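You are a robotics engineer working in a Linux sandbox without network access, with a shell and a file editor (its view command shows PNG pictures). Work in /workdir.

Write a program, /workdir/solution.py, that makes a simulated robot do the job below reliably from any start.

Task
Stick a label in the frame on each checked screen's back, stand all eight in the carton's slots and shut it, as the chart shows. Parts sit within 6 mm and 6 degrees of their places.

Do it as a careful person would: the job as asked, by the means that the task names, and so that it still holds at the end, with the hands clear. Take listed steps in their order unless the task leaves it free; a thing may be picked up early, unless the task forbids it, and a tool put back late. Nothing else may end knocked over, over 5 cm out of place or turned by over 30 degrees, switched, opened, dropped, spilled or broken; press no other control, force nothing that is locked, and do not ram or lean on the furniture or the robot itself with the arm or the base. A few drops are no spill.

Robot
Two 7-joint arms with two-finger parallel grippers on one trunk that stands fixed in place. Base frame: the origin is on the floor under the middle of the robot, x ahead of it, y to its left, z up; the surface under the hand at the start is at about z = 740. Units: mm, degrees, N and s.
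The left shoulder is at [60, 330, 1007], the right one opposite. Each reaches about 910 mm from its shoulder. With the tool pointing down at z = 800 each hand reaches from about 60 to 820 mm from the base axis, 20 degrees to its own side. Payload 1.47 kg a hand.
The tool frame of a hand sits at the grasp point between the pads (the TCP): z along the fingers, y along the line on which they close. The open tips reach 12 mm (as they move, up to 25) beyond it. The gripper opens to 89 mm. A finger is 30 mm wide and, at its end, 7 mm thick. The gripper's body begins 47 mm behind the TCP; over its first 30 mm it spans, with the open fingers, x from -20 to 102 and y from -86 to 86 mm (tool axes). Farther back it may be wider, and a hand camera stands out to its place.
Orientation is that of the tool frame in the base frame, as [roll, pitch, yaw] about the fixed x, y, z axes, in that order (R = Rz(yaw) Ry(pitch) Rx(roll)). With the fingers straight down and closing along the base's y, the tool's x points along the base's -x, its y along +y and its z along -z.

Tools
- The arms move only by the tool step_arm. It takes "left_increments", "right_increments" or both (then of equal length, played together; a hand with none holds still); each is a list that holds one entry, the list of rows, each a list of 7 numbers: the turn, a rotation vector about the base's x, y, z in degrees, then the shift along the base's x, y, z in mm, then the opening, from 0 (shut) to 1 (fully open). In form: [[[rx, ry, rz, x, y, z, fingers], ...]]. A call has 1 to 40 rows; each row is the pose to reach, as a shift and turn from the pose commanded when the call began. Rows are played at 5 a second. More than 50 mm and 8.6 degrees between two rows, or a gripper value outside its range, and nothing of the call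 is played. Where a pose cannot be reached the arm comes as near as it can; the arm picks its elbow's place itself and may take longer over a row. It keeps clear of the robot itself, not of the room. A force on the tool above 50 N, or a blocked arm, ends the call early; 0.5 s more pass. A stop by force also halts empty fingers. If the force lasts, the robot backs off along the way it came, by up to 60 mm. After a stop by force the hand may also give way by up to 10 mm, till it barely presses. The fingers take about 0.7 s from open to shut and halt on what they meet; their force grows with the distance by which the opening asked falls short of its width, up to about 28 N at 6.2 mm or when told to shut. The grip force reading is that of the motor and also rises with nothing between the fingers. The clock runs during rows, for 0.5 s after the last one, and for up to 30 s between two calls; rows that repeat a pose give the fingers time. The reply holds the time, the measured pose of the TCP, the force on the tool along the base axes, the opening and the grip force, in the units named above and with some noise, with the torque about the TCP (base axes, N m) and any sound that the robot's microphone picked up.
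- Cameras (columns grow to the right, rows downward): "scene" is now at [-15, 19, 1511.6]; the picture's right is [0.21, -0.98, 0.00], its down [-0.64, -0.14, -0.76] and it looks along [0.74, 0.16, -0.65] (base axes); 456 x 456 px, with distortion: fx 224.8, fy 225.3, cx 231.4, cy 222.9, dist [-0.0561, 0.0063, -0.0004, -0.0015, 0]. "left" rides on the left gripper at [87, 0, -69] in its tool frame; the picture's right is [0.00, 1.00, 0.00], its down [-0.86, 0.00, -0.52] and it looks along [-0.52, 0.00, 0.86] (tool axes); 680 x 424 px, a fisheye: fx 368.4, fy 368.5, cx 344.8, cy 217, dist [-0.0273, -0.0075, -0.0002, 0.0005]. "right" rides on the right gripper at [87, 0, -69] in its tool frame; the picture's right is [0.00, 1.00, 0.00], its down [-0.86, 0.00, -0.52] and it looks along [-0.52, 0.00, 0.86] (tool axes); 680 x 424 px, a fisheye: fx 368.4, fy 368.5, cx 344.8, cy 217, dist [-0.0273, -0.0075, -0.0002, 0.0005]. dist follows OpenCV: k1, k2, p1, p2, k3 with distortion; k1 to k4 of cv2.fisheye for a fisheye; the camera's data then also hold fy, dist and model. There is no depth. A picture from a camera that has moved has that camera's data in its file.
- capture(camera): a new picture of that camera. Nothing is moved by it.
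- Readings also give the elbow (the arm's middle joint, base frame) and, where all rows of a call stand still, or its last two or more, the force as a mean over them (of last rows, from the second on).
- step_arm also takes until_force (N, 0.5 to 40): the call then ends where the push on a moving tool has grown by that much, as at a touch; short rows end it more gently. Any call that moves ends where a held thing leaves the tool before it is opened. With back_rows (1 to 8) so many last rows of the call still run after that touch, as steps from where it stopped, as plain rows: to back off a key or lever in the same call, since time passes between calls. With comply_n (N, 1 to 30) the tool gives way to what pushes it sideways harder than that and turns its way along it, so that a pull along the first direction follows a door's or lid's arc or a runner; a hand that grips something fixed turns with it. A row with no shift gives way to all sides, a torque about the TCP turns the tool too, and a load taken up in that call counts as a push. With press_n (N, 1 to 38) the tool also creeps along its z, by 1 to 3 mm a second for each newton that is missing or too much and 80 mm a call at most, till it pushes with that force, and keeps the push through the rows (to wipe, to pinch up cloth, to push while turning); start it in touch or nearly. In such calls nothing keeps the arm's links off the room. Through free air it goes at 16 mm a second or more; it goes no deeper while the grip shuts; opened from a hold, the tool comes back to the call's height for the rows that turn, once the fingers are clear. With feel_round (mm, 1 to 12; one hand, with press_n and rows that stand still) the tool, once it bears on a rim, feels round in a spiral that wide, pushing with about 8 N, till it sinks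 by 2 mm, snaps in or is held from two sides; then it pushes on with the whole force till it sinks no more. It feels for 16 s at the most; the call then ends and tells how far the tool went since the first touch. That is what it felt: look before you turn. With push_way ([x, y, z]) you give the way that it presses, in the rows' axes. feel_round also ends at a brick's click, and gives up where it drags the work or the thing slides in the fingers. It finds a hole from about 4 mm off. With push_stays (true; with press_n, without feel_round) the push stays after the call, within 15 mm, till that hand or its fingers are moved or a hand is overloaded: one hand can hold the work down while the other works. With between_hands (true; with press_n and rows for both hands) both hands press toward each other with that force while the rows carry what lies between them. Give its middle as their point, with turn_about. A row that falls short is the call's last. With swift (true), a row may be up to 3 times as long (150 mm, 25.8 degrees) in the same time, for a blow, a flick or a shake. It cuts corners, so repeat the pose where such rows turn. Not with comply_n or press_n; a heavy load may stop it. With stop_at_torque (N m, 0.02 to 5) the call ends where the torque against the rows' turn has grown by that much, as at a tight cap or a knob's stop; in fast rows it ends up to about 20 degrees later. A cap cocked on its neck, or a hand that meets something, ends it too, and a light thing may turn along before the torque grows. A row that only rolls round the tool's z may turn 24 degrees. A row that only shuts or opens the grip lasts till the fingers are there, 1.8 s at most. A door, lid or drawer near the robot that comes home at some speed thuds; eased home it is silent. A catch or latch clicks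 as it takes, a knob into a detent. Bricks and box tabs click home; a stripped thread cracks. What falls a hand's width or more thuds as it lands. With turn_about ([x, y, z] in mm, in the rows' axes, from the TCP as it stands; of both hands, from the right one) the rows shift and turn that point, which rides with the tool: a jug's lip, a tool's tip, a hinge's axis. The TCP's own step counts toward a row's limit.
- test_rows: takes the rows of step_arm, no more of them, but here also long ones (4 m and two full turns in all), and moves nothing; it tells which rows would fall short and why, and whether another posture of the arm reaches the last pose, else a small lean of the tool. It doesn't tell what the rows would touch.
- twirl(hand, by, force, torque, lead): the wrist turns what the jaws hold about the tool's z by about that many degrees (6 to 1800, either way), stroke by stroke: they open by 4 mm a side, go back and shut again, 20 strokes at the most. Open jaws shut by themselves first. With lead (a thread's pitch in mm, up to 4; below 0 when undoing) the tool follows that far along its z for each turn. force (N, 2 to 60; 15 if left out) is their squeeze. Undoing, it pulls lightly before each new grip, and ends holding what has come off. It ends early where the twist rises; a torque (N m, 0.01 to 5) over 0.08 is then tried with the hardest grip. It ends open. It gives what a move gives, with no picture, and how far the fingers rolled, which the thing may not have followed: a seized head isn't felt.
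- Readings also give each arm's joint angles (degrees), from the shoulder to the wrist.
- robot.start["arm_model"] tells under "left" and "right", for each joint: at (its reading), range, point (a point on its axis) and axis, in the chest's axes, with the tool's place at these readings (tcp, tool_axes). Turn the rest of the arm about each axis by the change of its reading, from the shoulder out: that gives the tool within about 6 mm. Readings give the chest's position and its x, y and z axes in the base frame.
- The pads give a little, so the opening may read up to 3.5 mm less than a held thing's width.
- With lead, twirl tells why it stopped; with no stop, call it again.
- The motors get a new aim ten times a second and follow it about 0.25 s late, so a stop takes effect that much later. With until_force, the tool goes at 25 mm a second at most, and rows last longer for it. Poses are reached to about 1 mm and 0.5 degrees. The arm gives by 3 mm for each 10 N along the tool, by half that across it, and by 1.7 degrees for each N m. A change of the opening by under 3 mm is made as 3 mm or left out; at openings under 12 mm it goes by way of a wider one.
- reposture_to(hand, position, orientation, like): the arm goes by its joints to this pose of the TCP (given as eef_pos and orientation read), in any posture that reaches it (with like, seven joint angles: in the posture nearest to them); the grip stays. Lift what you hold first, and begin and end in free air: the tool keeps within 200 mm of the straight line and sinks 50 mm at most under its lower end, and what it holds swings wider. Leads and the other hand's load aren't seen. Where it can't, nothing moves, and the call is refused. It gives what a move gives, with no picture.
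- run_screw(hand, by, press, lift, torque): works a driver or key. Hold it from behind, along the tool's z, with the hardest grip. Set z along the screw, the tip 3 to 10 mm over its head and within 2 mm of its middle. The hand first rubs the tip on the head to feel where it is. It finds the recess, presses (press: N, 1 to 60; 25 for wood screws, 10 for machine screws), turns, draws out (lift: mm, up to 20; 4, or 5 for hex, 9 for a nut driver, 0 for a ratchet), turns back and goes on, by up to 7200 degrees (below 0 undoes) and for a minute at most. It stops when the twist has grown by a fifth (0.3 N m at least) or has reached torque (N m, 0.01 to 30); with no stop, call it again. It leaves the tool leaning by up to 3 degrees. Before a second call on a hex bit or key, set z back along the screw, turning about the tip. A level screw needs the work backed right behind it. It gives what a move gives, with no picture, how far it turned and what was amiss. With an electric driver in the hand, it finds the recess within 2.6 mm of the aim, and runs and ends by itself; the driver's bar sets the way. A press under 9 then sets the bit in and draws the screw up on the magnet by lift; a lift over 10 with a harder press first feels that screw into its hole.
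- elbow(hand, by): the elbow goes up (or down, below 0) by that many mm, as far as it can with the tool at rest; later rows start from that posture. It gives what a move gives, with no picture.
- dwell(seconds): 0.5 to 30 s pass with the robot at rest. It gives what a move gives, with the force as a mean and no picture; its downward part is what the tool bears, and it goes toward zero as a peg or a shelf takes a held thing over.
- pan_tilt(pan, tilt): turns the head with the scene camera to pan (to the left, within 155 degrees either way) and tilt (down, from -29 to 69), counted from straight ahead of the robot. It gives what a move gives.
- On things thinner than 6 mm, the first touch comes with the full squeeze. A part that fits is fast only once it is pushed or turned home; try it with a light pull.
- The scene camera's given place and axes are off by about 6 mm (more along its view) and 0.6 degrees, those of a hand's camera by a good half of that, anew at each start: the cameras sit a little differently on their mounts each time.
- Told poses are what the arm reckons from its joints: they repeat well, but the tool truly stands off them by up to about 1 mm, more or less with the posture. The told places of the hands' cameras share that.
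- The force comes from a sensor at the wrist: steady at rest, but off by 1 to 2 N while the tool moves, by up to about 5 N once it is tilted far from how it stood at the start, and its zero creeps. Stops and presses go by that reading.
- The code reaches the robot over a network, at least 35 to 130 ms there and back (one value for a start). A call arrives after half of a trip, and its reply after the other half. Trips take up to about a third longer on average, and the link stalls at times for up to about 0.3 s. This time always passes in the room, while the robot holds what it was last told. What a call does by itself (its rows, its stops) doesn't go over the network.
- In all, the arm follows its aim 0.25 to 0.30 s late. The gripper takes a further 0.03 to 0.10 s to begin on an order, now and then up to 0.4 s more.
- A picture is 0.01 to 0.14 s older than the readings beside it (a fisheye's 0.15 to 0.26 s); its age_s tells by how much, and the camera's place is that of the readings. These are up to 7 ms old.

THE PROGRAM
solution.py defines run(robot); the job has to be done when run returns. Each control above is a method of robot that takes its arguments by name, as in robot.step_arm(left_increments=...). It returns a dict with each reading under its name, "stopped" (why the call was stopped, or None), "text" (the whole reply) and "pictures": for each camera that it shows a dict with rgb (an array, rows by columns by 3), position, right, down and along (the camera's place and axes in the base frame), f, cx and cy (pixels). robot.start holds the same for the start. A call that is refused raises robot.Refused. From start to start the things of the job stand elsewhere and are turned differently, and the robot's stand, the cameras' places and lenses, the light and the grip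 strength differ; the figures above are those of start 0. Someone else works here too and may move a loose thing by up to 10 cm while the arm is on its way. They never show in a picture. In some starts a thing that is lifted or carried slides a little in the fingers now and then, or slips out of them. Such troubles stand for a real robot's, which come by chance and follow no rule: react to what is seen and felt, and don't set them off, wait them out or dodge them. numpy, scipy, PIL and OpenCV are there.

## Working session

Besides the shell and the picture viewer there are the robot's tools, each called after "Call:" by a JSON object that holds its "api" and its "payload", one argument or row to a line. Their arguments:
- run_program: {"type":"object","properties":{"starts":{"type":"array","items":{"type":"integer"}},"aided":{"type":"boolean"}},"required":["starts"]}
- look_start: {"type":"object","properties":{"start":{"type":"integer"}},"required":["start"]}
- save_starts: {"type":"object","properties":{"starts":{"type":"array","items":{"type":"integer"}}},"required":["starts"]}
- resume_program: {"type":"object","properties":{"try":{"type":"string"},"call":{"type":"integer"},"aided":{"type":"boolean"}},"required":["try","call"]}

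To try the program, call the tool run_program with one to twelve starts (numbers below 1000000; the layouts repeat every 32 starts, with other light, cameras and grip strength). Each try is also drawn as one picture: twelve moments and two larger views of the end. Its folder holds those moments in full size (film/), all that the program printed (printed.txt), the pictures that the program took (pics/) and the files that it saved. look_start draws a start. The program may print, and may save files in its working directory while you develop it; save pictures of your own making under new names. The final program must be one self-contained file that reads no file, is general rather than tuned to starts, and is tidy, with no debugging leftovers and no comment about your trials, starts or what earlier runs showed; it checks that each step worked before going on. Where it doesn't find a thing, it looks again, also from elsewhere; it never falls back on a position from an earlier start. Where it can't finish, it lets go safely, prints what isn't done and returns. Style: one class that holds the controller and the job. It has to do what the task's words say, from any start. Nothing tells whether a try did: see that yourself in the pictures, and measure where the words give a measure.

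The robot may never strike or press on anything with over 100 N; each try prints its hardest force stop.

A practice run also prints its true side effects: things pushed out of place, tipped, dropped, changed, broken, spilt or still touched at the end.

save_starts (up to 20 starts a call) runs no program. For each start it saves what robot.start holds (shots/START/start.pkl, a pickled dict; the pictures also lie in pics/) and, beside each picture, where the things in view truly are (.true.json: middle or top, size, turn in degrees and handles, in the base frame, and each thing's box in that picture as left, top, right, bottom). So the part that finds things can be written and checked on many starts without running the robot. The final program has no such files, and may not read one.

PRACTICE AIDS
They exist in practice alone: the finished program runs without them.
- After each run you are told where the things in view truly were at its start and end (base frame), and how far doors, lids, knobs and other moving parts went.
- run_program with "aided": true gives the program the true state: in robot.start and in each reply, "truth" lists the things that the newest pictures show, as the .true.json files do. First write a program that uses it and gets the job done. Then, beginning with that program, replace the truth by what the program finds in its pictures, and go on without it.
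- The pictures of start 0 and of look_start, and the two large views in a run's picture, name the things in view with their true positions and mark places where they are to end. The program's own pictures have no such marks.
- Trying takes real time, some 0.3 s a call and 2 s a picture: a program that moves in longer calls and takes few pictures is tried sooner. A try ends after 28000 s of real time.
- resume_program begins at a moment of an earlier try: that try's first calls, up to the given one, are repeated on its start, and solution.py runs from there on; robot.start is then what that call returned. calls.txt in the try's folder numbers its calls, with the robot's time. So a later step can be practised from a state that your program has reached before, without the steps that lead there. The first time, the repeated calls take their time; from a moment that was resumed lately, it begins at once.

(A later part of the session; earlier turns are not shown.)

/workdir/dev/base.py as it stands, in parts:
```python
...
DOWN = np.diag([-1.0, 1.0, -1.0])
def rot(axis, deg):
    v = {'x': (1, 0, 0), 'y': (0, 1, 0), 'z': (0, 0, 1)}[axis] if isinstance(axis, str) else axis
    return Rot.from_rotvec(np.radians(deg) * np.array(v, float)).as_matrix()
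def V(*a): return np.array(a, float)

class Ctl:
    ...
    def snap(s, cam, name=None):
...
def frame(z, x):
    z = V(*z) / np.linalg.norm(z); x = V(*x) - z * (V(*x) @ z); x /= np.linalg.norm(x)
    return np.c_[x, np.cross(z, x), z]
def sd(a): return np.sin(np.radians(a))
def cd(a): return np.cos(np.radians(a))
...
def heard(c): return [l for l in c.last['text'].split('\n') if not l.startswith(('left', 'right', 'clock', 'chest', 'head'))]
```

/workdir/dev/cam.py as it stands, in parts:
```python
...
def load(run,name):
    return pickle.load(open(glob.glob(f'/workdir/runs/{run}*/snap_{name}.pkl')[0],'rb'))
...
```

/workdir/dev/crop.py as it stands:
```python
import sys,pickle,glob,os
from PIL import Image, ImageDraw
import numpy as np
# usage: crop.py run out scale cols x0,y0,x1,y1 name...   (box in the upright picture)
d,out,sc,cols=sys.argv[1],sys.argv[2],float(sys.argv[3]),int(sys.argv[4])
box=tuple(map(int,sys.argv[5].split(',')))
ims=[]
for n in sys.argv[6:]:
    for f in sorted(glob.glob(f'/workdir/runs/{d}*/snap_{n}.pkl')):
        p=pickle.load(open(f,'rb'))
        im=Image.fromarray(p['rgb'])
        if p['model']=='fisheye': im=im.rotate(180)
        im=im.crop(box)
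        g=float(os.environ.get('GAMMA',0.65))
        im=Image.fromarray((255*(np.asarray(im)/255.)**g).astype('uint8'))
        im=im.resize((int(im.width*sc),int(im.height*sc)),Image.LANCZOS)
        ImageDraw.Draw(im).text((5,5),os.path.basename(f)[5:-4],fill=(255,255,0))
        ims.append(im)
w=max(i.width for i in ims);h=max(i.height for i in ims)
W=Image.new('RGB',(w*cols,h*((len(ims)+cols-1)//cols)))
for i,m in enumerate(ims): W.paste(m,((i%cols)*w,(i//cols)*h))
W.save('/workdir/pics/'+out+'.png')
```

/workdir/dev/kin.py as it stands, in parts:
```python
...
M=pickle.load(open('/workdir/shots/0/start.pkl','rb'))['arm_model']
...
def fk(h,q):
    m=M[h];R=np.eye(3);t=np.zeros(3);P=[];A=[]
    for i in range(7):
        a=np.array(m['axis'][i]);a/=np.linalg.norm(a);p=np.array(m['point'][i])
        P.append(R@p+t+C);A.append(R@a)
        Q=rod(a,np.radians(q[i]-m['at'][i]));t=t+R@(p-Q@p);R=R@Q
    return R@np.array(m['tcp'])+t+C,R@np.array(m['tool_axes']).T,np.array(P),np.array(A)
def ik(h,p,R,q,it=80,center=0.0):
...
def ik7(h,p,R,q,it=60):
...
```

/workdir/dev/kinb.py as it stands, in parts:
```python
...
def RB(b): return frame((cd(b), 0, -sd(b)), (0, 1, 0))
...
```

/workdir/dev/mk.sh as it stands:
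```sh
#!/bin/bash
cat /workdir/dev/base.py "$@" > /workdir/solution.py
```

View /workdir/runs/015_start12/film.png

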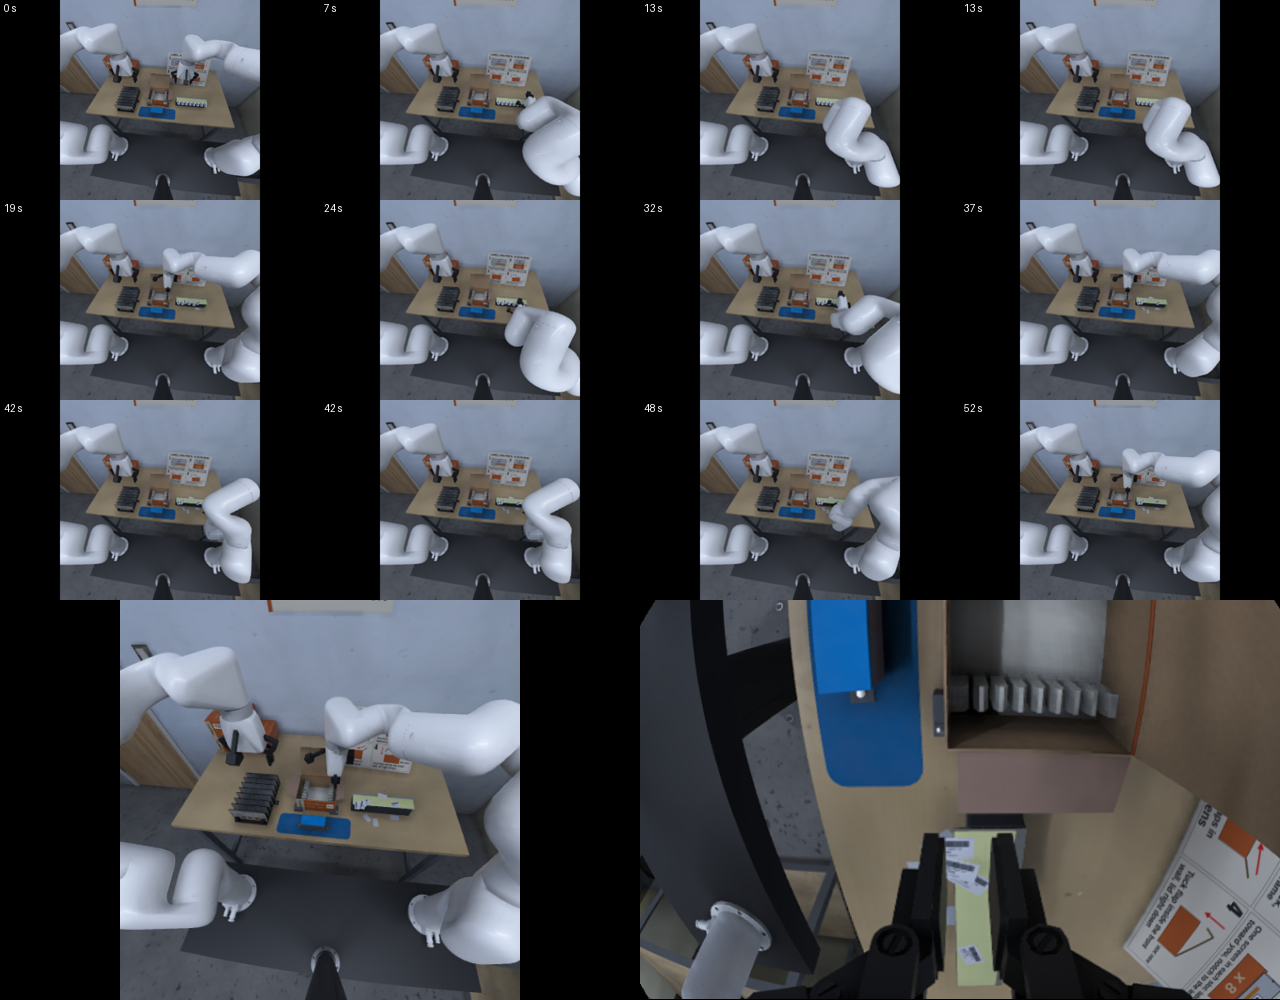

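```bash
cd /workdir/dev; cat > e13.py <<'EOF'
def run(robot):
    c = Ctl(robot); M = robot.start['arm_model']
    px, py = 460, 150
    def q(h): return [round(a) for a in c.last[h + '_joint angles']]
    def go(*w, **k):
        r = c.go(right=list(w), quiet=True, **k)
        if r or heard(c): print('!!', r, heard(c))
    def near(X):
        T = robot.capture(camera='right')['truth']; T = T['things'] if isinstance(T, dict) else T
        L = [t for t in T if 'label' in t['name']]
        if not L: return None
        t = min(L, key=lambda t: np.linalg.norm(V(*t['centre']) - X))
        return (np.round(V(*t['centre']) - X).tolist(), t.get('yaw'), t.get('tilt'))
    go(((480, -60, 1000), RB(90), 0.2), ((480, -30, 930), RB(45)))
    d = 8
    for k, (b, mode) in enumerate(((45, 'arc'), (45, 'direct'), (60, 'arc'), (30, 'direct'))):
        L = V(px + 77, py - 178 - 32 * k, 815.3)
        def pose(w, th, back=0, gap=0):
            R = RB(b)
            N = L + V(20 - 40 * cd(th), -1, 40 * sd(th))
            return (N + (d - 23.2 - back) * R[:, 2] + (w / 2 - gap) * R[:, 1], R, w / 88.8)
        def mid(th): return L + V(20 - 20 * cd(th), 0, 20 * sd(th))
        w = 18 if b < 50 else 22
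        print('---', b, mode, RB(b)[:, 1])
        go(pose(w, 0, 50, 2))
        go(pose(w, 0, 0, 2), mm=10, hold=1)
        c.snap('right', f'a{k}'); print('at', near(L), q('right'), c.last['right_wrist_force'])
        if mode == 'arc':
            for th in (5, 15, 30, b):
                go(pose(w, th), mm=2, hold=2)
                print(th, near(mid(th)), c.last['right_mean force'])
            c.snap('right', f'b{k}')
            go(pose(12, b), hold=1); go(pose(0, b), hold=2)
        else:
            go(pose(12, b / 4), pose(12, b / 3), pose(0, b / 2), pose(0, b * .75), pose(0, b), hold=2)
            c.snap('right', f'b{k}')
        print('shut', near(mid(b)), c.last['right_mean force'], c.last['right_width'])
        p = pose(0, b)[0]
        go((p + V(0, 0, 40), RB(b)), mm=10, hold=1)
        c.snap('right', f'c{k}')
        print('up', near(mid(b) + V(0, 0, 40)), c.last['right_width'])
        go((p + V(150, -20, 40), RB(60)), (p + V(150, -20, -35), RB(60)))
        go((None, None, 0.3), (None, RB(90)), hold=2)
        go((p + V(150, -20, 60), RB(60)), (p + V(-20, -20, 60), RB(60)))
EOF
./mk.sh kinb.py e13.py
```

```text
(no output)
```

Call:
{"api": "run_program", "payload": {
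  "starts": [0],
  "aided": true
}}

```text
start 0: the program ran to its end; ended at 81 s after 71 calls; force stops 0; side effects: lcd label is still touched; lcd label does not stay where it was left; picture: runs/016_start0/film.png
truly, at the start (base frame, mm): checked screen middle [455.0, 430.0, 783.0], turned 0.0 degrees; stock label middle [537.0, -28.0, 815.0], turned -90.0 degrees; checked screen middle [485.0, 430.0, 783.0], turned 0.0 degrees; stock label middle [537.0, -60.0, 815.0], turned -90.0 degrees; checked screen middle [515.0, 430.0, 783.0], turned 0.0 degrees; stock label middle [537.0, -92.0, 815.0], turned -90.0 degrees; checked screen middle [545.0, 430.0, 783.0], turned 0.0 degrees; stock label middle [537.0, -124.0, 815.0], turned -90.0 degrees; checked screen middle [575.0, 430.0, 783.0], turned 0.0 degrees; stock label middle [537.0, -156.0, 815.0], turned -90.0 degrees; checked screen middle [605.0, 430.0, 783.0], turned 0.0 degrees; stock label middle [537.0, -188.0, 815.0], turned -90.0 degrees; checked screen middle [635.0, 430.0, 783.0], turned 0.0 degrees; stock label middle [537.0, -220.0, 815.0], turned -90.0 degrees; checked screen middle [665.0, 430.0, 783.0], turned 0.0 degrees; stock label middle [537.0, -252.0, 815.0], turned -90.0 degrees
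truly, at the end (base frame, mm): checked screen middle [455.0, 430.0, 783.0], turned 0.0 degrees; stock label middle [475.0, -160.0, 869.0], turned 2.0 degrees; checked screen middle [485.0, 430.0, 783.0], turned 0.0 degrees; stock label middle [689.0, -92.0, 740.0], turned -86.0 degrees; checked screen middle [515.0, 430.0, 783.0], turned 0.0 degrees; stock label middle [527.0, -101.0, 740.0], turned -75.0 degrees; checked screen middle [545.0, 430.0, 783.0], turned 0.0 degrees; stock label middle [660.0, -144.0, 740.0], turned -90.0 degrees; checked screen middle [575.0, 430.0, 783.0], turned 0.0 degrees; stock label middle [537.0, -156.0, 815.0], turned -90.0 degrees; checked screen middle [605.0, 430.0, 783.0], turned 0.0 degrees; stock label middle [537.0, -188.0, 815.0], turned -90.0 degrees; checked screen middle [635.0, 430.0, 783.0], turned 0.0 degrees; stock label middle [537.0, -220.0, 815.0], turned -90.0 degrees; checked screen middle [665.0, 430.0, 783.0], turned 0.0 degrees; stock label middle [537.0, -252.0, 815.0], turned -90.0 degrees
--- 45 arc [ 0.70710678 -0.          0.70710678]
at ([0.0, 0.0, -0.0], -90.0, 0) [37, 16, 1, 129, -96, 26, 36] [-0.1, 0.2, 0.2]
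5 ([1.0, 0.0, -0.0], -90.0, 6) [-0.06, -0.03, -0.05]
15 ([1.0, -1.0, 1.0], -91.0, 16) [0.02, 0.0, -0.06]
30 ([0.0, 0.0, -0.0], -91.0, 30) [0.02, 0.1, -0.08]
45 ([1.0, -1.0, -0.0], -91.0, 44) [0.05, 0.05, 0.0]
shut ([1.0, -1.0, -0.0], -92.0, 45) [0.04, -0.05, 0.03] 0.4
up ([1.0, -1.0, 1.0], -92.0, 45) 0.4
--- 45 direct [ 0.70710678 -0.          0.70710678]
at ([0.0, 0.0, -0.0], -90.0, 0) [24, 14, 11, 133, -103, 26, 39] [0.0, 0.1, 0.0]
shut ([-3.0, 1.0, -1.0], -89.0, 46) [-4.52, 0.18, -0.43] 2.3
up ([-1.0, 1.0, 1.0], -90.0, 45) 0.4
--- 60 arc [ 0.8660254 -0.         0.5      ]
at ([0.0, -32.0, -0.0], -90.0, 0) [9, 12, 18, 134, -68, 18, -1] [-0.1, 0.0, 0.1]
5 ([-0.0, -32.0, -2.0], -90.0, 0) [0.05, -0.04, 0.01]
15 ([-1.0, -32.0, -5.0], -90.0, 0) [-0.16, -0.03, 0.06]
30 ([-3.0, -32.0, -10.0], -90.0, 0) [-0.05, 0.09, -0.05]
60 ([-18.0, -15.0, -1.0], 0.0, 90) [-0.04, 0.06, -0.1]
shut ([-17.0, -15.0, 0.0], 0.0, 90) [-0.03, -0.09, -0.04] 0.0
up ([-17.0, -15.0, -1.0], 0.0, 90) 0.0
--- 30 direct [ 0.5       -0.         0.8660254]
at ([0.0, 0.0, -0.0], -90.0, 0) [-10, 13, 44, 146, -132, 46, 61] [-0.2, -0.2, 0.0]
shut ([1.0, 0.0, -0.0], -90.0, 30) [-0.05, -0.03, 0.11] 0.4
up ([0.0, 1.0, -0.0], -90.0, 30) 0.4
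```

```bash
cd /workdir; python3 dev/crop.py 016 out 1.3 4 190,100,490,330 a0 b0 c0 a1 b1 c1 a2 b2 c2 a3 b3 c3
```

```text
(no output)
```

View /workdir/pics/out.png

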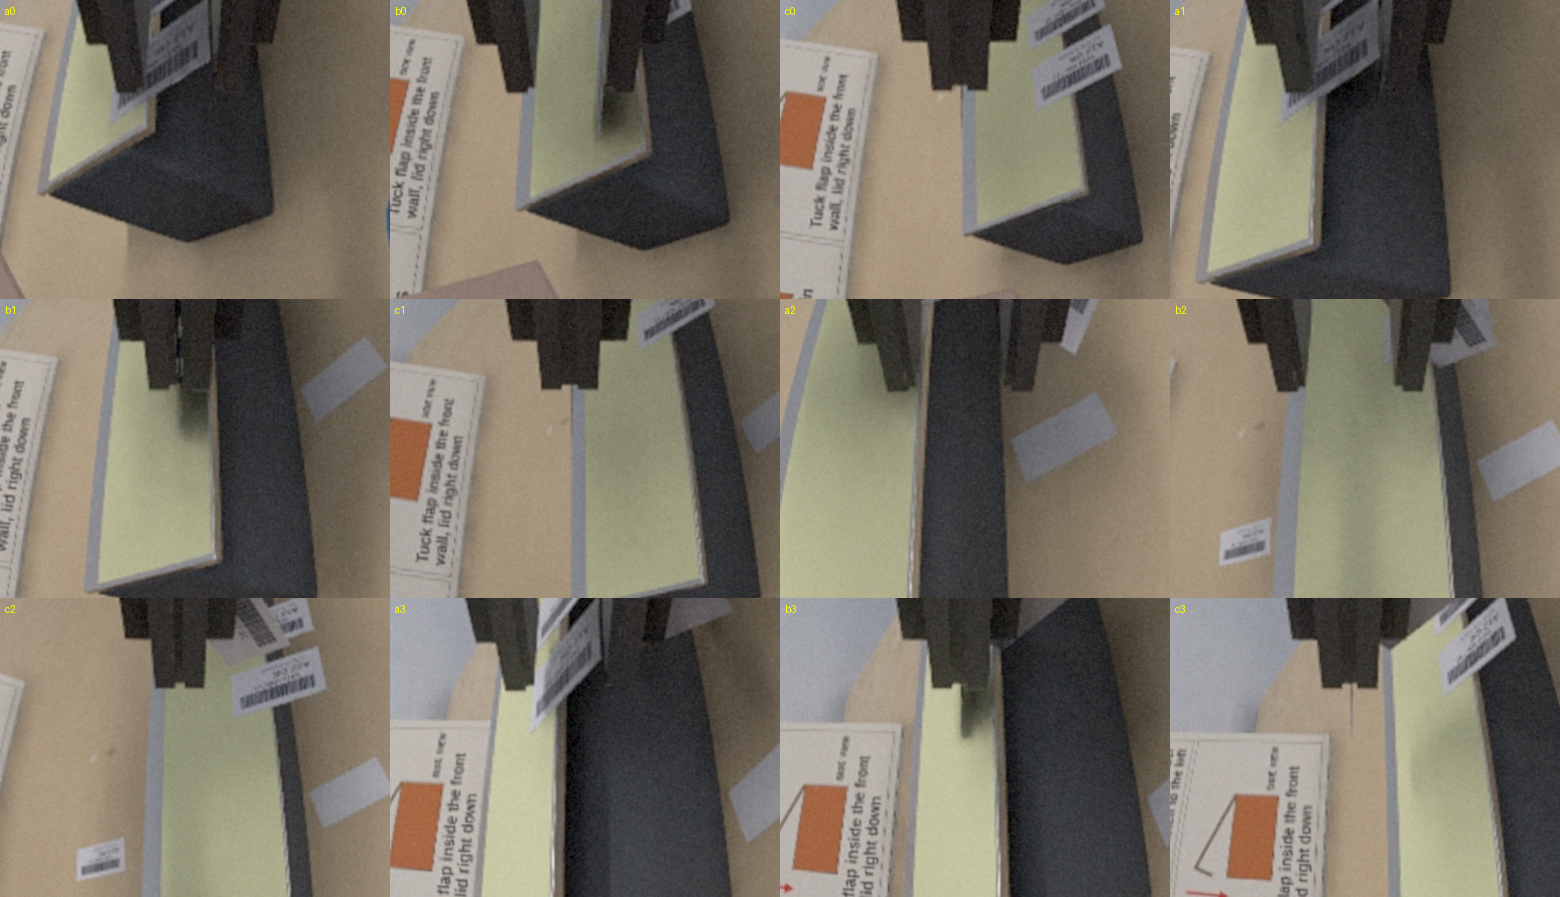

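```bash
cd /workdir/dev; cat > k3.py <<'EOF'
from kin import *
exec(open('base.py').read())
np.set_printoptions(precision=0,suppress=True,linewidth=220)
def RB(b): return frame((cd(b), 0, -sd(b)), (0, 1, 0))
def line(p,b,j7s):
    s=f'{p} b{b}: '
    for j7 in j7s:
        q,e=ik7('right',p,RB(b),[0,30,50,140,-100,45,j7])
        s+=f'{q} {fk("right",q)[2][3]} | ' if e<.2 else ' -- |'
    print(s)
for px in (360,510):
  for y in (-30,-150,-300,-450):
    line(V(px+52,y,832),45,(0,20,40,60))
print()
for p,b in ((V(450,0,975),45),(V(450,0,975),90),(V(450,-100,975),45),(V(450,-100,975),90),(V(400,-100,975),45),(V(400,-100,975),90)):
    line(p,b,(-40,-20,0,20))
EOF
python3 k3.py
```

```text
[412. -30. 832.] b45: [ -32.  116.   93.  151. -152.  125.    0.] [ 312. -425.  880.] | [ -33.   86.   93.  148. -127.  106.   20.] [ 334. -444. 1030.] | [ -25.   20.   77.  144. -100.   50.   40.] [ 183. -332. 1278.] |  -- |
[ 412. -150.  832.] b45: [ -66.  101.   89.  167. -140.  105.    0.] [ 223. -572.  950.] | [ -67.   64.   97.  163. -122.   77.   20.] [ 210. -550. 1141.] | [ -84.   19.  115.  159. -114.   38.   40.] [ 115. -398. 1292.] | [ -30.  -13.   61.  155. -119.   14.   60.] [  46. -269. 1298.] | 
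[ 412. -300.  832.] b45: [-117.   57.   97.  171. -134.   43.    0.] [  -5. -571. 1170.] | [-121.   37.  108.  168. -138.   29.   20.] [  17. -497. 1250.] | [-131.   24.  124.  165. -146.   20.   40.] [  31. -429. 1286.] | [  30.  -17.  -32.  163. -156.   15.   60.] [  38. -375. 1300.] | 
[ 412. -450.  832.] b45: [-133.   41.   87.  156. -149.    8.    0.] [ -37. -508. 1225.] | [-132.   36.   90.  154. -162.    6.   20.] [ -15. -491. 1246.] | [-132.   31.   95.  153. -176.    5.   40.] [   1. -474. 1261.] | [-134.   27.  102.  153. -189.    5.   60.] [  13. -453. 1274.] | 
[562. -30. 832.] b45: [ -34.   94.   91.  128. -137.   95.    0.] [ 331. -452.  989.] | [ -27.   50.   72.  124. -114.   61.   20.] [ 292. -393. 1183.] |  -- | -- |
[ 562. -150.  832.] b45: [ -58.   80.   87.  140. -131.   77.    0.] [ 257. -548. 1055.] | [ -50.   41.   74.  135. -120.   46.   20.] [ 228. -452. 1220.] | [  -0.   15.   20.  131. -119.   19.   40.] [ 184. -313. 1277.] | [  56.   19.  -38.  127. -128.    6.   60.] [ 163. -236. 1270.] | 
[ 562. -300.  832.] b45: [ -83.   55.   81.  142. -129.   42.    0.] [ 141. -567. 1168.] | [ -74.   32.   72.  138. -133.   25.   20.] [ 156. -480. 1246.] | [ -57.   19.   55.  135. -142.   15.   40.] [ 165. -411. 1274.] | [ -30.   13.   30.  132. -155.   10.   60.] [ 169. -362. 1282.] | 
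[ 562. -450.  832.] b45: [ -91.   41.   67.  131. -136.   11.    0.] [ 104. -540. 1213.] | [ -83.   34.   61.  128. -149.    6.   20.] [ 126. -507. 1237.] | [ -77.   29.   56.  126. -163.    4.   40.] [ 141. -482. 1250.] | [ -70.   25.   52.  125. -178.    3.   60.] [ 151. -460. 1259.] | 

[450.   0. 975.] b45: [   7.  133.  132.  140. -183.  145.  -40.] [ 291. -261.  833.] | [  -5.  120.  125.  139. -156.  142.  -20.] [ 331. -312.  886.] | [ -18.   99.  117.  136. -128.  128.    0.] [ 353. -376.  985.] |  -- |
[450.   0. 975.] b90: [-15.  14.  60. 106. -13.  67. -40.] [ 166. -311. 1285.] | [-29.  42.  90. 104. -43.  80. -20.] [ 256. -380. 1225.] |  -- | -- |
[ 450. -100.  975.] b45: [ -13.  136.  130.  154. -169.  147.  -40.] [ 291. -342.  820.] | [ -26.  122.  125.  152. -142.  140.  -20.] [ 317. -408.  878.] | [ -44.   92.  119.  148. -113.  114.    0.] [ 302. -502. 1022.] |  -- |
[ 450. -100.  975.] b90: [-63.  24. 102. 118. -25.  69. -40.] [ 155. -401. 1280.] | [-50.  55. 106. 115. -52.  88. -20.] [ 249. -474. 1187.] |  -- | -- |
[ 400. -100.  975.] b45: [  -7.  137.  130.  160. -175.  156.  -40.] [ 289. -317.  817.] | [ -17.  126.  129.  159. -147.  151.  -20.] [ 316. -365.  859.] | [ -32.  107.  125.  155. -119.  134.    0.] [ 328. -447.  951.] |  -- |
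[ 400. -100.  975.] b90: [-84.  21. 125. 127. -19.  67. -40.] [ 111. -405. 1291.] | [-59.  47. 112. 125. -44.  81. -20.] [ 205. -479. 1220.] | [-35.  91. 124. 120. -72. 120.   0.] [ 326. -461. 1030.] |  -- |
```

```bash
cd /workdir; python3 - <<'EOF'
import pickle,numpy as np
from PIL import Image
W=Image.new('RGB',(4*380,4*300))
for i in range(16):
    p=pickle.load(open(f'shots/{i}/start.pkl','rb'))['pictures']['scene']
    im=Image.fromarray((255*(p['rgb']/255.)**.75).astype('uint8')).crop((0,30,456,390)).resize((380,300),Image.LANCZOS)
    W.paste(im,(i%4*380,i//4*300))
W.save('pics/out.png')
EOF
```

```text
(no output)
```

View /workdir/pics/out.png

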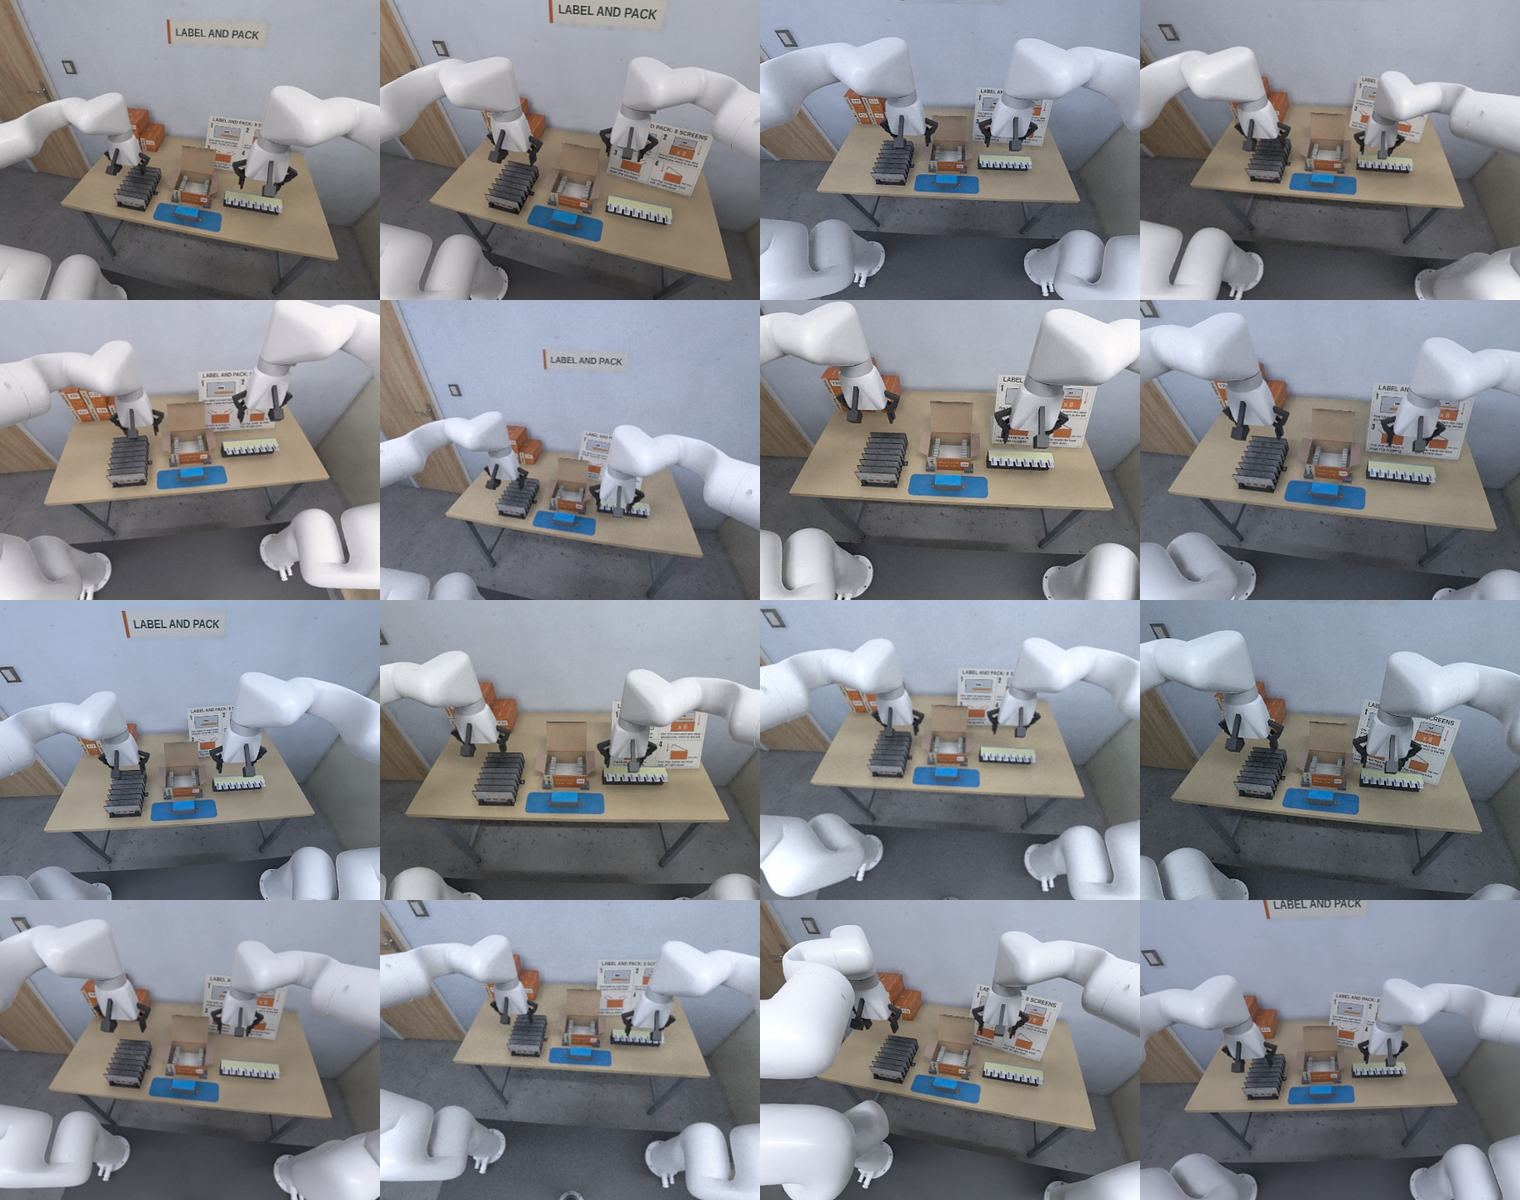

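```bash
cd /workdir/dev; cat >> kin.py <<'EOF'
def nearest(h,p,R,like,q0=None):
    like=np.array(like,float);q=np.array(like if q0 is None else q0,float);rg=np.array(M[h]['range'])
    for k in range(200):
        x,Q,P,A=fk(h,q)
        e=np.r_[p-x,200*Rot.from_matrix(R@Q.T).as_rotvec()]
        J=np.r_[np.cross(A,x-P).T,200*A.T]
        Ji=J.T@np.linalg.inv(J@J.T+4*np.eye(6))
        dq=Ji@e+(np.eye(7)-np.linalg.pinv(J)@J)@np.radians(like-q)*.3
        dq*=min(1,.2/np.abs(dq).max())
        q=np.clip(q+np.degrees(dq),rg[:,0],rg[:,1])
        if np.abs(dq).max()<1e-4: break
    return q,np.linalg.norm(e)
def track(h,q,p,R,n=12):
    x,Q,_,_=fk(h,q);rv=Rot.from_matrix(R@Q.T).as_rotvec()
    for i in range(1,n+1):
        q,e=ik(h,x+(p-x)*i/n,Rot.from_rotvec(rv*i/n).as_matrix()@Q,q)
    return q,e
EOF
cat > k4.py <<'EOF'
from kin import *
exec(open('base.py').read())
np.set_printoptions(precision=0,suppress=True,linewidth=220)
def RB(b): return frame((cd(b), 0, -sd(b)), (0, 1, 0))
like=[-80,60,95,150,-125,50,10]
for b in (35,45):
 print('b',b)
 for px in (360,410,510):
  for y in (-30,-150,-240,-300,-380,-450):
    P=V(px+57,y,815)-15*RB(b)[:,2]+10*RB(b)[:,1]
    q,e=nearest('right',P+V(0,0,110),RB(b),like)
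    q2,e2=track('right',q,P-40*RB(b)[:,2],RB(b))
    q3,e3=track('right',q2,P,RB(b))
    print(px,y,q,round(e),q2,round(e2),q3,round(e3),fk('right',q3)[2][3],fk('right',q2)[2][5])
EOF
python3 k4.py
```

```text
b 35
360 -30 [-49.  36. 112. 147. -99.  74.  30.] 0 [ -30.   27.   92.  150. -104.   70.   47.] 0 [ -22.   31.   79.  147. -112.   69.   48.] 0 [ 225. -342. 1254.] [ 208.  -81. 1042.]
360 -150 [ -81.   58.  125.  165. -107.   74.   17.] 0 [ -72.   48.  111.  171. -120.   74.   36.] 0 [ -65.   43.   98.  165. -128.   70.   40.] 0 [ 189. -482. 1228.] [ 201. -211. 1033.]
360 -240 [-110.   75.  123.  175. -113.   63.   -3.] 0 [-113.   58.  111.  181. -137.   56.   19.] 5 [ -99.   50.   99.  174. -145.   57.   28.] 0 [  79. -553. 1203.] [ 192. -313. 1018.]
360 -300 [-131.   79.  117.  178. -114.   49.  -19.] 0 [-138.   56.  107.  181. -150.   36.   11.] 5 [-118.   51.   96.  174. -156.   43.   21.] 0 [  -1. -553. 1195.] [ 186. -376. 1009.]
360 -380 [-151.   72.  109.  174. -112.   28.  -37.] 0 [-154.   71.   78.  177. -149.   26.  -31.] 0 [-139.   77.   72.  171. -155.   35.  -26.] 0 [-126. -557. 1056.] [ 153. -445.  964.]
360 -450 [-160.   43.  113.  158. -137.   -4.   -6.] 0 [-152.   56.   86.  164. -159.    7.   -9.] 0 [-138.   60.   79.  159. -161.   15.   -8.] 0 [-100. -541. 1143.] [ 168. -525.  986.]
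410 -30 [ -45.   39.  103.  142. -105.   73.   26.] 0 [ -30.   38.   87.  146. -113.   74.   41.] 0 [ -26.   41.   78.  142. -119.   73.   41.] 0 [ 264. -372. 1219.] [ 254.  -87. 1037.]
410 -150 [ -78.   54.  116.  158. -113.   68.   15.] 0 [ -69.   47.  101.  164. -126.   70.   33.] 0 [ -61.   46.   90.  158. -133.   68.   35.] 0 [ 207. -489. 1211.] [ 249. -214. 1030.]
410 -240 [-102.   66.  116.  166. -118.   59.    1.] 0 [ -99.   60.   99.  172. -140.   61.   15.] 0 [ -89.   58.   89.  166. -147.   61.   19.] 0 [ 117. -579. 1161.] [ 237. -313. 1013.]
410 -300 [-118.   69.  112.  167. -120.   48.  -11.] 0 [-118.   67.   92.  173. -148.   49.    1.] 0 [-106.   66.   84.  166. -153.   52.    5.] 0 [  36. -604. 1120.] [ 227. -376.  998.]
410 -380 [-134.   66.  106.  164. -120.   31.  -24.] 0 [-134.   70.   84.  168. -149.   33.  -16.] 0 [-122.   73.   78.  162. -154.   38.  -13.] 0 [ -48. -597. 1081.] [ 213. -453.  979.]
410 -450 [-142.   48.  103.  154. -125.    7.  -19.] 0 [-138.   62.   82.  159. -149.   17.  -18.] 0 [-127.   67.   77.  154. -153.   23.  -16.] 0 [ -65. -581. 1108.] [ 212. -523.  977.]
510 -30 [ -38.   51.   91.  128. -116.   73.   16.] 0 [ -31.   53.   80.  134. -125.   75.   28.] 0 [ -28.   57.   75.  129. -129.   73.   26.] 0 [ 307. -405. 1156.] [ 346.  -97. 1025.]
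510 -150 [ -67.   51.   99.  141. -119.   61.   11.] 0 [ -60.   52.   87.  148. -133.   65.   24.] 0 [ -54.   55.   79.  141. -137.   63.   24.] 0 [ 246. -498. 1168.] [ 343. -220. 1022.]
510 -240 [ -86.   56.  101.  146. -123.   52.    2.] 0 [ -82.   58.   88.  153. -141.   56.   14.] 0 [ -74.   60.   81.  146. -145.   56.   15.] 0 [ 180. -564. 1147.] [ 336. -314. 1012.]
510 -300 [ -97.   58.  100.  147. -125.   45.   -5.] 0 [ -94.   62.   87.  154. -145.   48.    6.] 0 [ -86.   64.   80.  147. -149.   49.    7.] 0 [ 130. -594. 1125.] [ 330. -376. 1003.]
510 -380 [-108.   58.   97.  145. -124.   33.  -15.] 0 [-107.   66.   83.  151. -146.   37.   -6.] 0 [ -99.   69.   78.  144. -150.   39.   -6.] 0 [  69. -613. 1100.] [ 321. -456.  989.]
510 -450 [-113.   54.   91.  139. -122.   20.  -22.] 0 [-113.   67.   80.  144. -144.   26.  -16.] 0 [-105.   71.   76.  138. -147.   28.  -15.] 0 [  35. -615. 1091.] [ 314. -523.  979.]
b 45
360 -30 [-50.  40. 112. 143. -91.  72.  21.] 0 [-38.  35.  97. 148. -99.  67.  35.] 0 [ -31.   37.   85.  144. -105.   65.   37.] 0 [ 239. -377. 1240.] [ 242.  -92. 1066.]
360 -150 [-80.  59. 124. 160. -96.  72.   8.] 0 [ -76.   53.  112.  166. -109.   68.   23.] 0 [ -69.   49.  100.  162. -118.   65.   26.] 0 [ 185. -513. 1206.] [ 232. -220. 1056.]
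360 -240 [-104.   75.  125.  169.  -98.   67.  -11.] 0 [-107.   70.  108.  177. -119.   63.   -0.] 0 [ -98.   65.   97.  171. -129.   62.    6.] 0 [  76. -598. 1135.] [ 211. -316. 1035.]
360 -300 [-121.   82.  121.  172.  -98.   62.  -26.] 0 [-130.   78.   99.  180. -124.   54.  -21.] 0 [-117.   75.   89.  174. -135.   56.  -14.] 0 [ -22. -606. 1081.] [ 191. -371. 1016.]
360 -380 [-138.   87.  113.  171.  -95.   54.  -47.] 0 [-150.   83.   87.  178. -120.   45.  -49.] 0 [-137.   85.   80.  172. -132.   49.  -41.] 0 [-118. -568. 1023.] [ 170. -430.  995.]
360 -450 [-146.   89.  107.  166.  -92.   51.  -63.] 0 [-157.   88.   84.  172. -112.   44.  -68.] 0 [-146.   90.   77.  166. -123.   46.  -61.] 0 [-154. -537.  994.] [ 161. -479.  986.]
410 -30 [-46.  43. 104. 137. -96.  70.  16.] 0 [ -37.   42.   91.  142. -105.   69.   29.] 0 [ -31.   45.   82.  139. -111.   67.   30.] 0 [ 268. -396. 1209.] [ 287.  -96. 1062.]
410 -150 [ -77.   55.  116.  152. -100.   67.    5.] 0 [ -72.   51.  104.  159. -114.   64.   20.] 0 [ -65.   50.   92.  154. -121.   62.   22.] 0 [ 203. -510. 1196.] [ 279. -222. 1053.]
410 -240 [ -99.   66.  117.  160. -103.   61.   -9.] 0 [ -98.   63.  103.  167. -121.   59.    2.] 0 [ -89.   62.   92.  161. -129.   58.    6.] 0 [ 116. -586. 1147.] [ 263. -316. 1038.]
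410 -300 [-112.   71.  115.  162. -103.   56.  -21.] 0 [-114.   70.   98.  169. -124.   53.  -12.] 0 [-104.   69.   89.  163. -133.   54.   -8.] 0 [  44. -609. 1109.] [ 249. -374. 1024.]
410 -380 [-126.   75.  110.  161. -100.   49.  -39.] 0 [-130.   76.   91.  167. -123.   44.  -34.] 0 [-120.   78.   84.  161. -131.   47.  -29.] 0 [ -39. -605. 1065.] [ 231. -443. 1006.]
410 -450 [-133.   79.  105.  157.  -96.   46.  -54.] 0 [-138.   80.   87.  162. -116.   40.  -52.] 0 [-129.   83.   81.  157. -125.   42.  -47.] 0 [ -84. -589. 1035.] [ 218. -497.  993.]
510 -30 [ -38.   53.   92.  123. -104.   71.    6.] 0 [ -34.   55.   83.  129. -113.   70.   17.] 0 [ -30.   59.   77.  124. -118.   68.   17.] 0 [ 307. -415. 1150.] [ 377. -103. 1051.]
510 -150 [ -65.   53.  100.  136. -105.   61.   -1.] 0 [ -61.   54.   89.  142. -118.   60.   11.] 0 [ -55.   57.   82.  137. -123.   59.   12.] 0 [ 245. -504. 1162.] [ 371. -225. 1046.]
510 -240 [ -83.   57.  103.  141. -106.   54.  -10.] 0 [ -81.   59.   91.  148. -122.   54.    1.] 0 [ -74.   61.   83.  142. -128.   53.    2.] 0 [ 182. -564. 1144.] [ 362. -316. 1036.]
510 -300 [ -93.   60.  102.  143. -106.   50.  -19.] 0 [ -92.   63.   91.  149. -124.   49.   -8.] 0 [ -85.   65.   83.  143. -129.   49.   -7.] 0 [ 136. -592. 1125.] [ 353. -375. 1028.]
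510 -380 [-104.   64.  100.  142. -104.   44.  -32.] 0 [-105.   68.   88.  148. -123.   42.  -23.] 0 [ -97.   71.   82.  142. -128.   43.  -21.] 0 [  78. -613. 1097.] [ 340. -450. 1014.]
510 -450 [-110.   68.   97.  139. -101.   41.  -45.] 0 [-112.   72.   86.  144. -118.   38.  -38.] 0 [-105.   76.   81.  138. -124.   39.  -36.] 0 [  37. -620. 1071.] [ 327. -510. 1002.]
```

```bash
cd /workdir/dev; cat > k5.py <<'EOF'
from kin import *
exec(open('base.py').read());exec(open('kinb.py').read().split('def RB')[0].split('def rod')[0]);
np.set_printoptions(precision=0,suppress=True,linewidth=220)
def RB(b): return frame((cd(b), 0, -sd(b)), (0, 1, 0))
RL = rot('z', 90) @ DOWN
RL2 = frame((0, -1, 0), (1, 0, 0))
like=[95,-45,-80,150,-130,40,20];b=45
F=V(430,-60,930)
qp,e=nearest('right',F+V(0,0,100),RB(45),[130,-45,-70,140,-90,65,10]);print('place',qp,e,fk('right',qp)[2][3])
q,e=track('right',qp,F+V(-18,0,39),RB(45));print(q);q90,e=track('right',q,F+V(-13,0,23),RB(90));print(q90);q90,e=track('right',q90,F+V(0,-30,100),RB(90));print(q90)
def sweep(h,a,b):
    X=np.array([(lambda f:f[0]+f[1][:,2]*55)(fk(h,a+(b-a)*t)) for t in np.linspace(0,1,21)]);return X[:,2].min().round(),X[:,0].max().round()
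for px in (340,360,410,510):
  for y in (-30,-150,-240,-300,-380,-450):
    N=V(px+57,y,815)
    q,e=nearest('right',N+V(0,0,130),RB(b),like)
    q2,e2=track('right',q,N+V(-13,0,18),RB(b))
    q3,e3=track('right',q2,N+V(0,0,130),RB(b))
    print(px,y,q,round(e),q2,round(e2),fk('right',q2)[2][3],fk('right',q2)[2][5],sweep('right',q90,q),sweep('right',q3,qp))
for px,py in ((360,150),(360,50),(410,-50),(510,150),(510,-50)):
    q,e=nearest('left',V(px+100,py+280,1000),RL,[10,30,-10,120,0,60,-100]);s=f'{px} {py} {q}'
    for p,R in ((V(px-5,py+280,832),RL),(V(px+205,py+280,832),RL),(V(px+100,py+280,950),RL),(F+V(0,40,0),RL2),(V(px+198,py,930),RL),(V(px+198,py,835),RL)):
        q,e=track('left',q,p,R);s+=f' {q}{round(e) or ""}'
    print(s)
EOF
python3 k5.py
```

```text
place [120. -48. -54. 139. -84.  79.   7.] 2.197196076803482e-06 [ 196. -480. 1226.]
[121. -47. -59. 146. -89.  75.  15.]
[136. -56. -75. 119. -53.  85. -13.]
[132. -54. -67. 110. -48.  95. -18.]
340 -30 [121. -31. -60. 144. -84.  63.  21.] 0 [ 154.  -12. -100.  147.  -95.   45.   43.] 0 [ 147. -315. 1291.] [ 246.  -86. 1044.] (np.float64(906.0), np.float64(460.0)) (np.float64(906.0), np.float64(469.0))
340 -150 [ 93. -54. -49. 162. -91.  66.   9.] 0 [ 105.  -39.  -71.  165. -113.   57.   33.] 0 [ 151. -481. 1247.] [ 239. -214. 1037.] (np.float64(906.0), np.float64(464.0)) (np.float64(906.0), np.float64(469.0))
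340 -240 [ 69. -72. -49. 171. -92.  62. -11.] 0 [  75.  -59.  -76.  176. -127.   56.   10.] 0 [  45. -580. 1169.] [ 219. -315. 1017.] (np.float64(906.0), np.float64(471.0)) (np.float64(906.0), np.float64(476.0))
340 -300 [ 52. -81. -54. 175. -92.  57. -29.] 0 [  53.  -70.  -87.  179. -134.   49.  -12.] 0 [ -61. -581. 1112.] [ 198. -374.  996.] (np.float64(905.0), np.float64(479.0)) (np.float64(906.0), np.float64(486.0))
340 -380 [ 34. -86. -64. 174. -90.  50. -51.] 0 [  33.  -78. -101.  176. -132.   41.  -43.] 0 [-154. -531. 1057.] [ 173. -435.  971.] (np.float64(886.0), np.float64(489.0)) (np.float64(894.0), np.float64(498.0))
340 -450 [ 28. -87. -71. 169. -86.  48. -67.] 0 [  25.  -84. -104.  170. -120.   39.  -65.] 0 [-183. -501. 1026.] [ 161. -482.  959.] (np.float64(874.0), np.float64(498.0)) (np.float64(886.0), np.float64(509.0))
360 -30 [122. -30. -64. 142. -86.  61.  20.] 0 [ 153.  -20. -101.  145.  -99.   50.   40.] 0 [ 179. -332. 1280.] [ 264.  -88. 1042.] (np.float64(906.0), np.float64(473.0)) (np.float64(906.0), np.float64(469.0))
360 -150 [ 93. -52. -52. 159. -93.  63.   8.] 0 [ 107.  -37.  -75.  162. -115.   55.   32.] 0 [ 157. -476. 1248.] [ 258. -215. 1036.] (np.float64(906.0), np.float64(480.0)) (np.float64(906.0), np.float64(473.0))
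360 -240 [ 70. -67. -52. 168. -95.  58. -10.] 0 [  79.  -56.  -78.  172. -127.   54.   12.] 0 [  65. -572. 1180.] [ 240. -314. 1018.] (np.float64(906.0), np.float64(489.0)) (np.float64(906.0), np.float64(484.0))
360 -300 [ 55. -74. -56. 171. -95.  53. -25.] 0 [  60.  -66.  -86.  174. -134.   48.   -7.] 0 [ -26. -587. 1130.] [ 223. -375. 1001.] (np.float64(906.0), np.float64(497.0)) (np.float64(906.0), np.float64(494.0))
360 -380 [ 39. -78. -64. 170. -92.  46. -46.] 0 [  42.  -75.  -97.  172. -132.   40.  -35.] 0 [-117. -559. 1078.] [ 199. -442.  977.] (np.float64(893.0), np.float64(506.0)) (np.float64(899.0), np.float64(506.0))
360 -450 [ 33. -81. -71. 165. -89.  44. -62.] 0 [  34.  -80. -101.  166. -122.   37.  -56.] 0 [-154. -534. 1046.] [ 185. -492.  963.] (np.float64(881.0), np.float64(514.0)) (np.float64(892.0), np.float64(516.0))
410 -30 [129. -31. -76. 136. -90.  59.  16.] 0 [ 152.  -33. -103.  139. -106.   58.   34.] 0 [ 234. -365. 1246.] [ 310.  -93. 1038.] (np.float64(906.0), np.float64(511.0)) (np.float64(906.0), np.float64(506.0))
410 -150 [ 97. -45. -61. 151. -96.  57.   6.] 0 [ 114.  -37.  -86.  154. -118.   52.   29.] 0 [ 177. -466. 1244.] [ 305. -217. 1033.] (np.float64(906.0), np.float64(521.0)) (np.float64(906.0), np.float64(506.0))
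410 -240 [ 76. -56. -60. 159. -99.  52.  -8.] 0 [  89.  -50.  -84.  162. -128.   50.   14.] 0 [ 107. -554. 1198.] [ 292. -314. 1020.] (np.float64(906.0), np.float64(530.0)) (np.float64(906.0), np.float64(514.0))
410 -300 [  64.  -61.  -62.  161. -100.   46.  -19.] 0 [  74.  -59.  -88.  164. -132.   46.   -0.] 0 [  42. -584. 1162.] [ 279. -376. 1007.] (np.float64(906.0), np.float64(538.0)) (np.float64(906.0), np.float64(522.0))
410 -380 [ 51. -65. -68. 160. -98.  39. -37.] 0 [  59.  -67.  -94.  162. -132.   38.  -21.] 0 [ -35. -589. 1119.] [ 260. -451.  988.] (np.float64(905.0), np.float64(548.0)) (np.float64(906.0), np.float64(533.0))
410 -450 [ 45. -69. -74. 156. -93.  37. -53.] 0 [  50.  -73.  -99.  157. -125.   34.  -41.] 0 [ -80. -581. 1086.] [ 244. -507.  972.] (np.float64(896.0), np.float64(553.0)) (np.float64(903.0), np.float64(541.0))
510 -30 [ 143.  -46.  -91.  122. -100.   65.    7.] 0 [ 151.  -52. -105.  125. -115.   64.   20.] 0 [ 294. -401. 1177.] [ 398. -102. 1026.] (np.float64(906.0), np.float64(606.0)) (np.float64(906.0), np.float64(606.0))
510 -150 [ 113.  -41.  -82.  134. -100.   50.    1.] 0 [ 126.  -46. -101.  138. -121.   52.   18.] 0 [ 230. -475. 1204.] [ 396. -222. 1024.] (np.float64(906.0), np.float64(606.0)) (np.float64(906.0), np.float64(606.0))
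510 -240 [  94.  -45.  -78.  140. -102.   43.   -8.] 0 [ 107.  -49.  -98.  143. -127.   45.   10.] 0 [ 176. -532. 1193.] [ 389. -315. 1017.] (np.float64(906.0), np.float64(611.0)) (np.float64(906.0), np.float64(606.0))
510 -300 [  84.  -48.  -79.  141. -103.   38.  -16.] 0 [  96.  -54.  -98.  144. -129.   41.    1.] 0 [ 135. -564. 1175.] [ 381. -376. 1009.] (np.float64(906.0), np.float64(616.0)) (np.float64(906.0), np.float64(606.0))
510 -380 [  75.  -52.  -82.  141. -101.   33.  -29.] 0 [  83.  -60. -100.  142. -129.   35.  -13.] 0 [  82. -592. 1146.] [ 367. -454.  995.] (np.float64(906.0), np.float64(623.0)) (np.float64(906.0), np.float64(608.0))
510 -450 [ 69. -58. -85. 138. -97.  32. -44.] 0 [  75.  -66. -101.  139. -124.   31.  -30.] 0 [  42. -607. 1116.] [ 353. -516.  981.] (np.float64(906.0), np.float64(626.0)) (np.float64(906.0), np.float64(613.0))
360 150 [   2.  -13.  -15.  124.   -3.   68. -101.] [  -2.  -18.  -18.  159.   -9.   38. -102.] [   3.   19.  -15.  117.    7.   45. -106.] [   4.  -10.  -17.  130.   -4.   59. -101.] [ 17.  17.   0. 138. 105.  83. -65.] [ 30.  13. -11. 107.   3.  60. -72.] [ 29.  21. -10. 113.   5.  46. -74.]
360 50 [  8. -15.  -7. 127.  -2.  68. -88.] [  7. -21.  -8. 162.  -4.  38. -87.] [  8.  17.  -8. 119.   3.  44. -92.] [  9. -12.  -8. 133.  -2.  59. -88.] [ 15.  17.   2. 138. 105.  82. -65.] [ 36.  21.  -8.  96.   3.  63. -63.] [ 36.  28.  -7. 102.   4.  50. -64.]
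410 -50 [ 16.  -3.  -3. 115.  -0.  68. -77.] [ 17.  -7.  -1. 150.  -0.  37. -74.] [ 13.  27.  -3. 104.   2.  49. -81.] [ 15.  -1.  -3. 121.  -0.  60. -77.] [ 12.  17.   5. 137. 105.  81. -65.] [ 39.  44.  -8.  60.   6.  76. -58.] [ 39.  47.  -7.  70.   6.  63. -58.]
510 150 [   2.   17.  -15.   91.    4.   73. -103.] [   3.    9.  -15.  130.    4.   41. -105.] [  -1.   47.  -12.   72.    9.   62. -104.] [   2.   18.  -14.   97.    5.   65. -104.] [ 11.  17.   6. 137. 105.  81. -65.] [ 22.  46. -12.  57.   9.  78. -78.] [ 23.  49. -12.  67.  10.  65. -79.]
510 -50 [ 17.  16.  -8.  91.   2.  73. -81.] [ 19.   9.  -6. 130.   2.  41. -78.] [ 13.  46.  -6.  72.   5.  62. -84.] [ 16.  18.  -7.  97.   2.  65. -81.] [  9.  17.   8. 137. 104.  81. -65.] [ 30.  59.   1.  36.  -0.  84. -59.]43 [ 30.  72.   0.  25.  -0.  81. -60.]30
```

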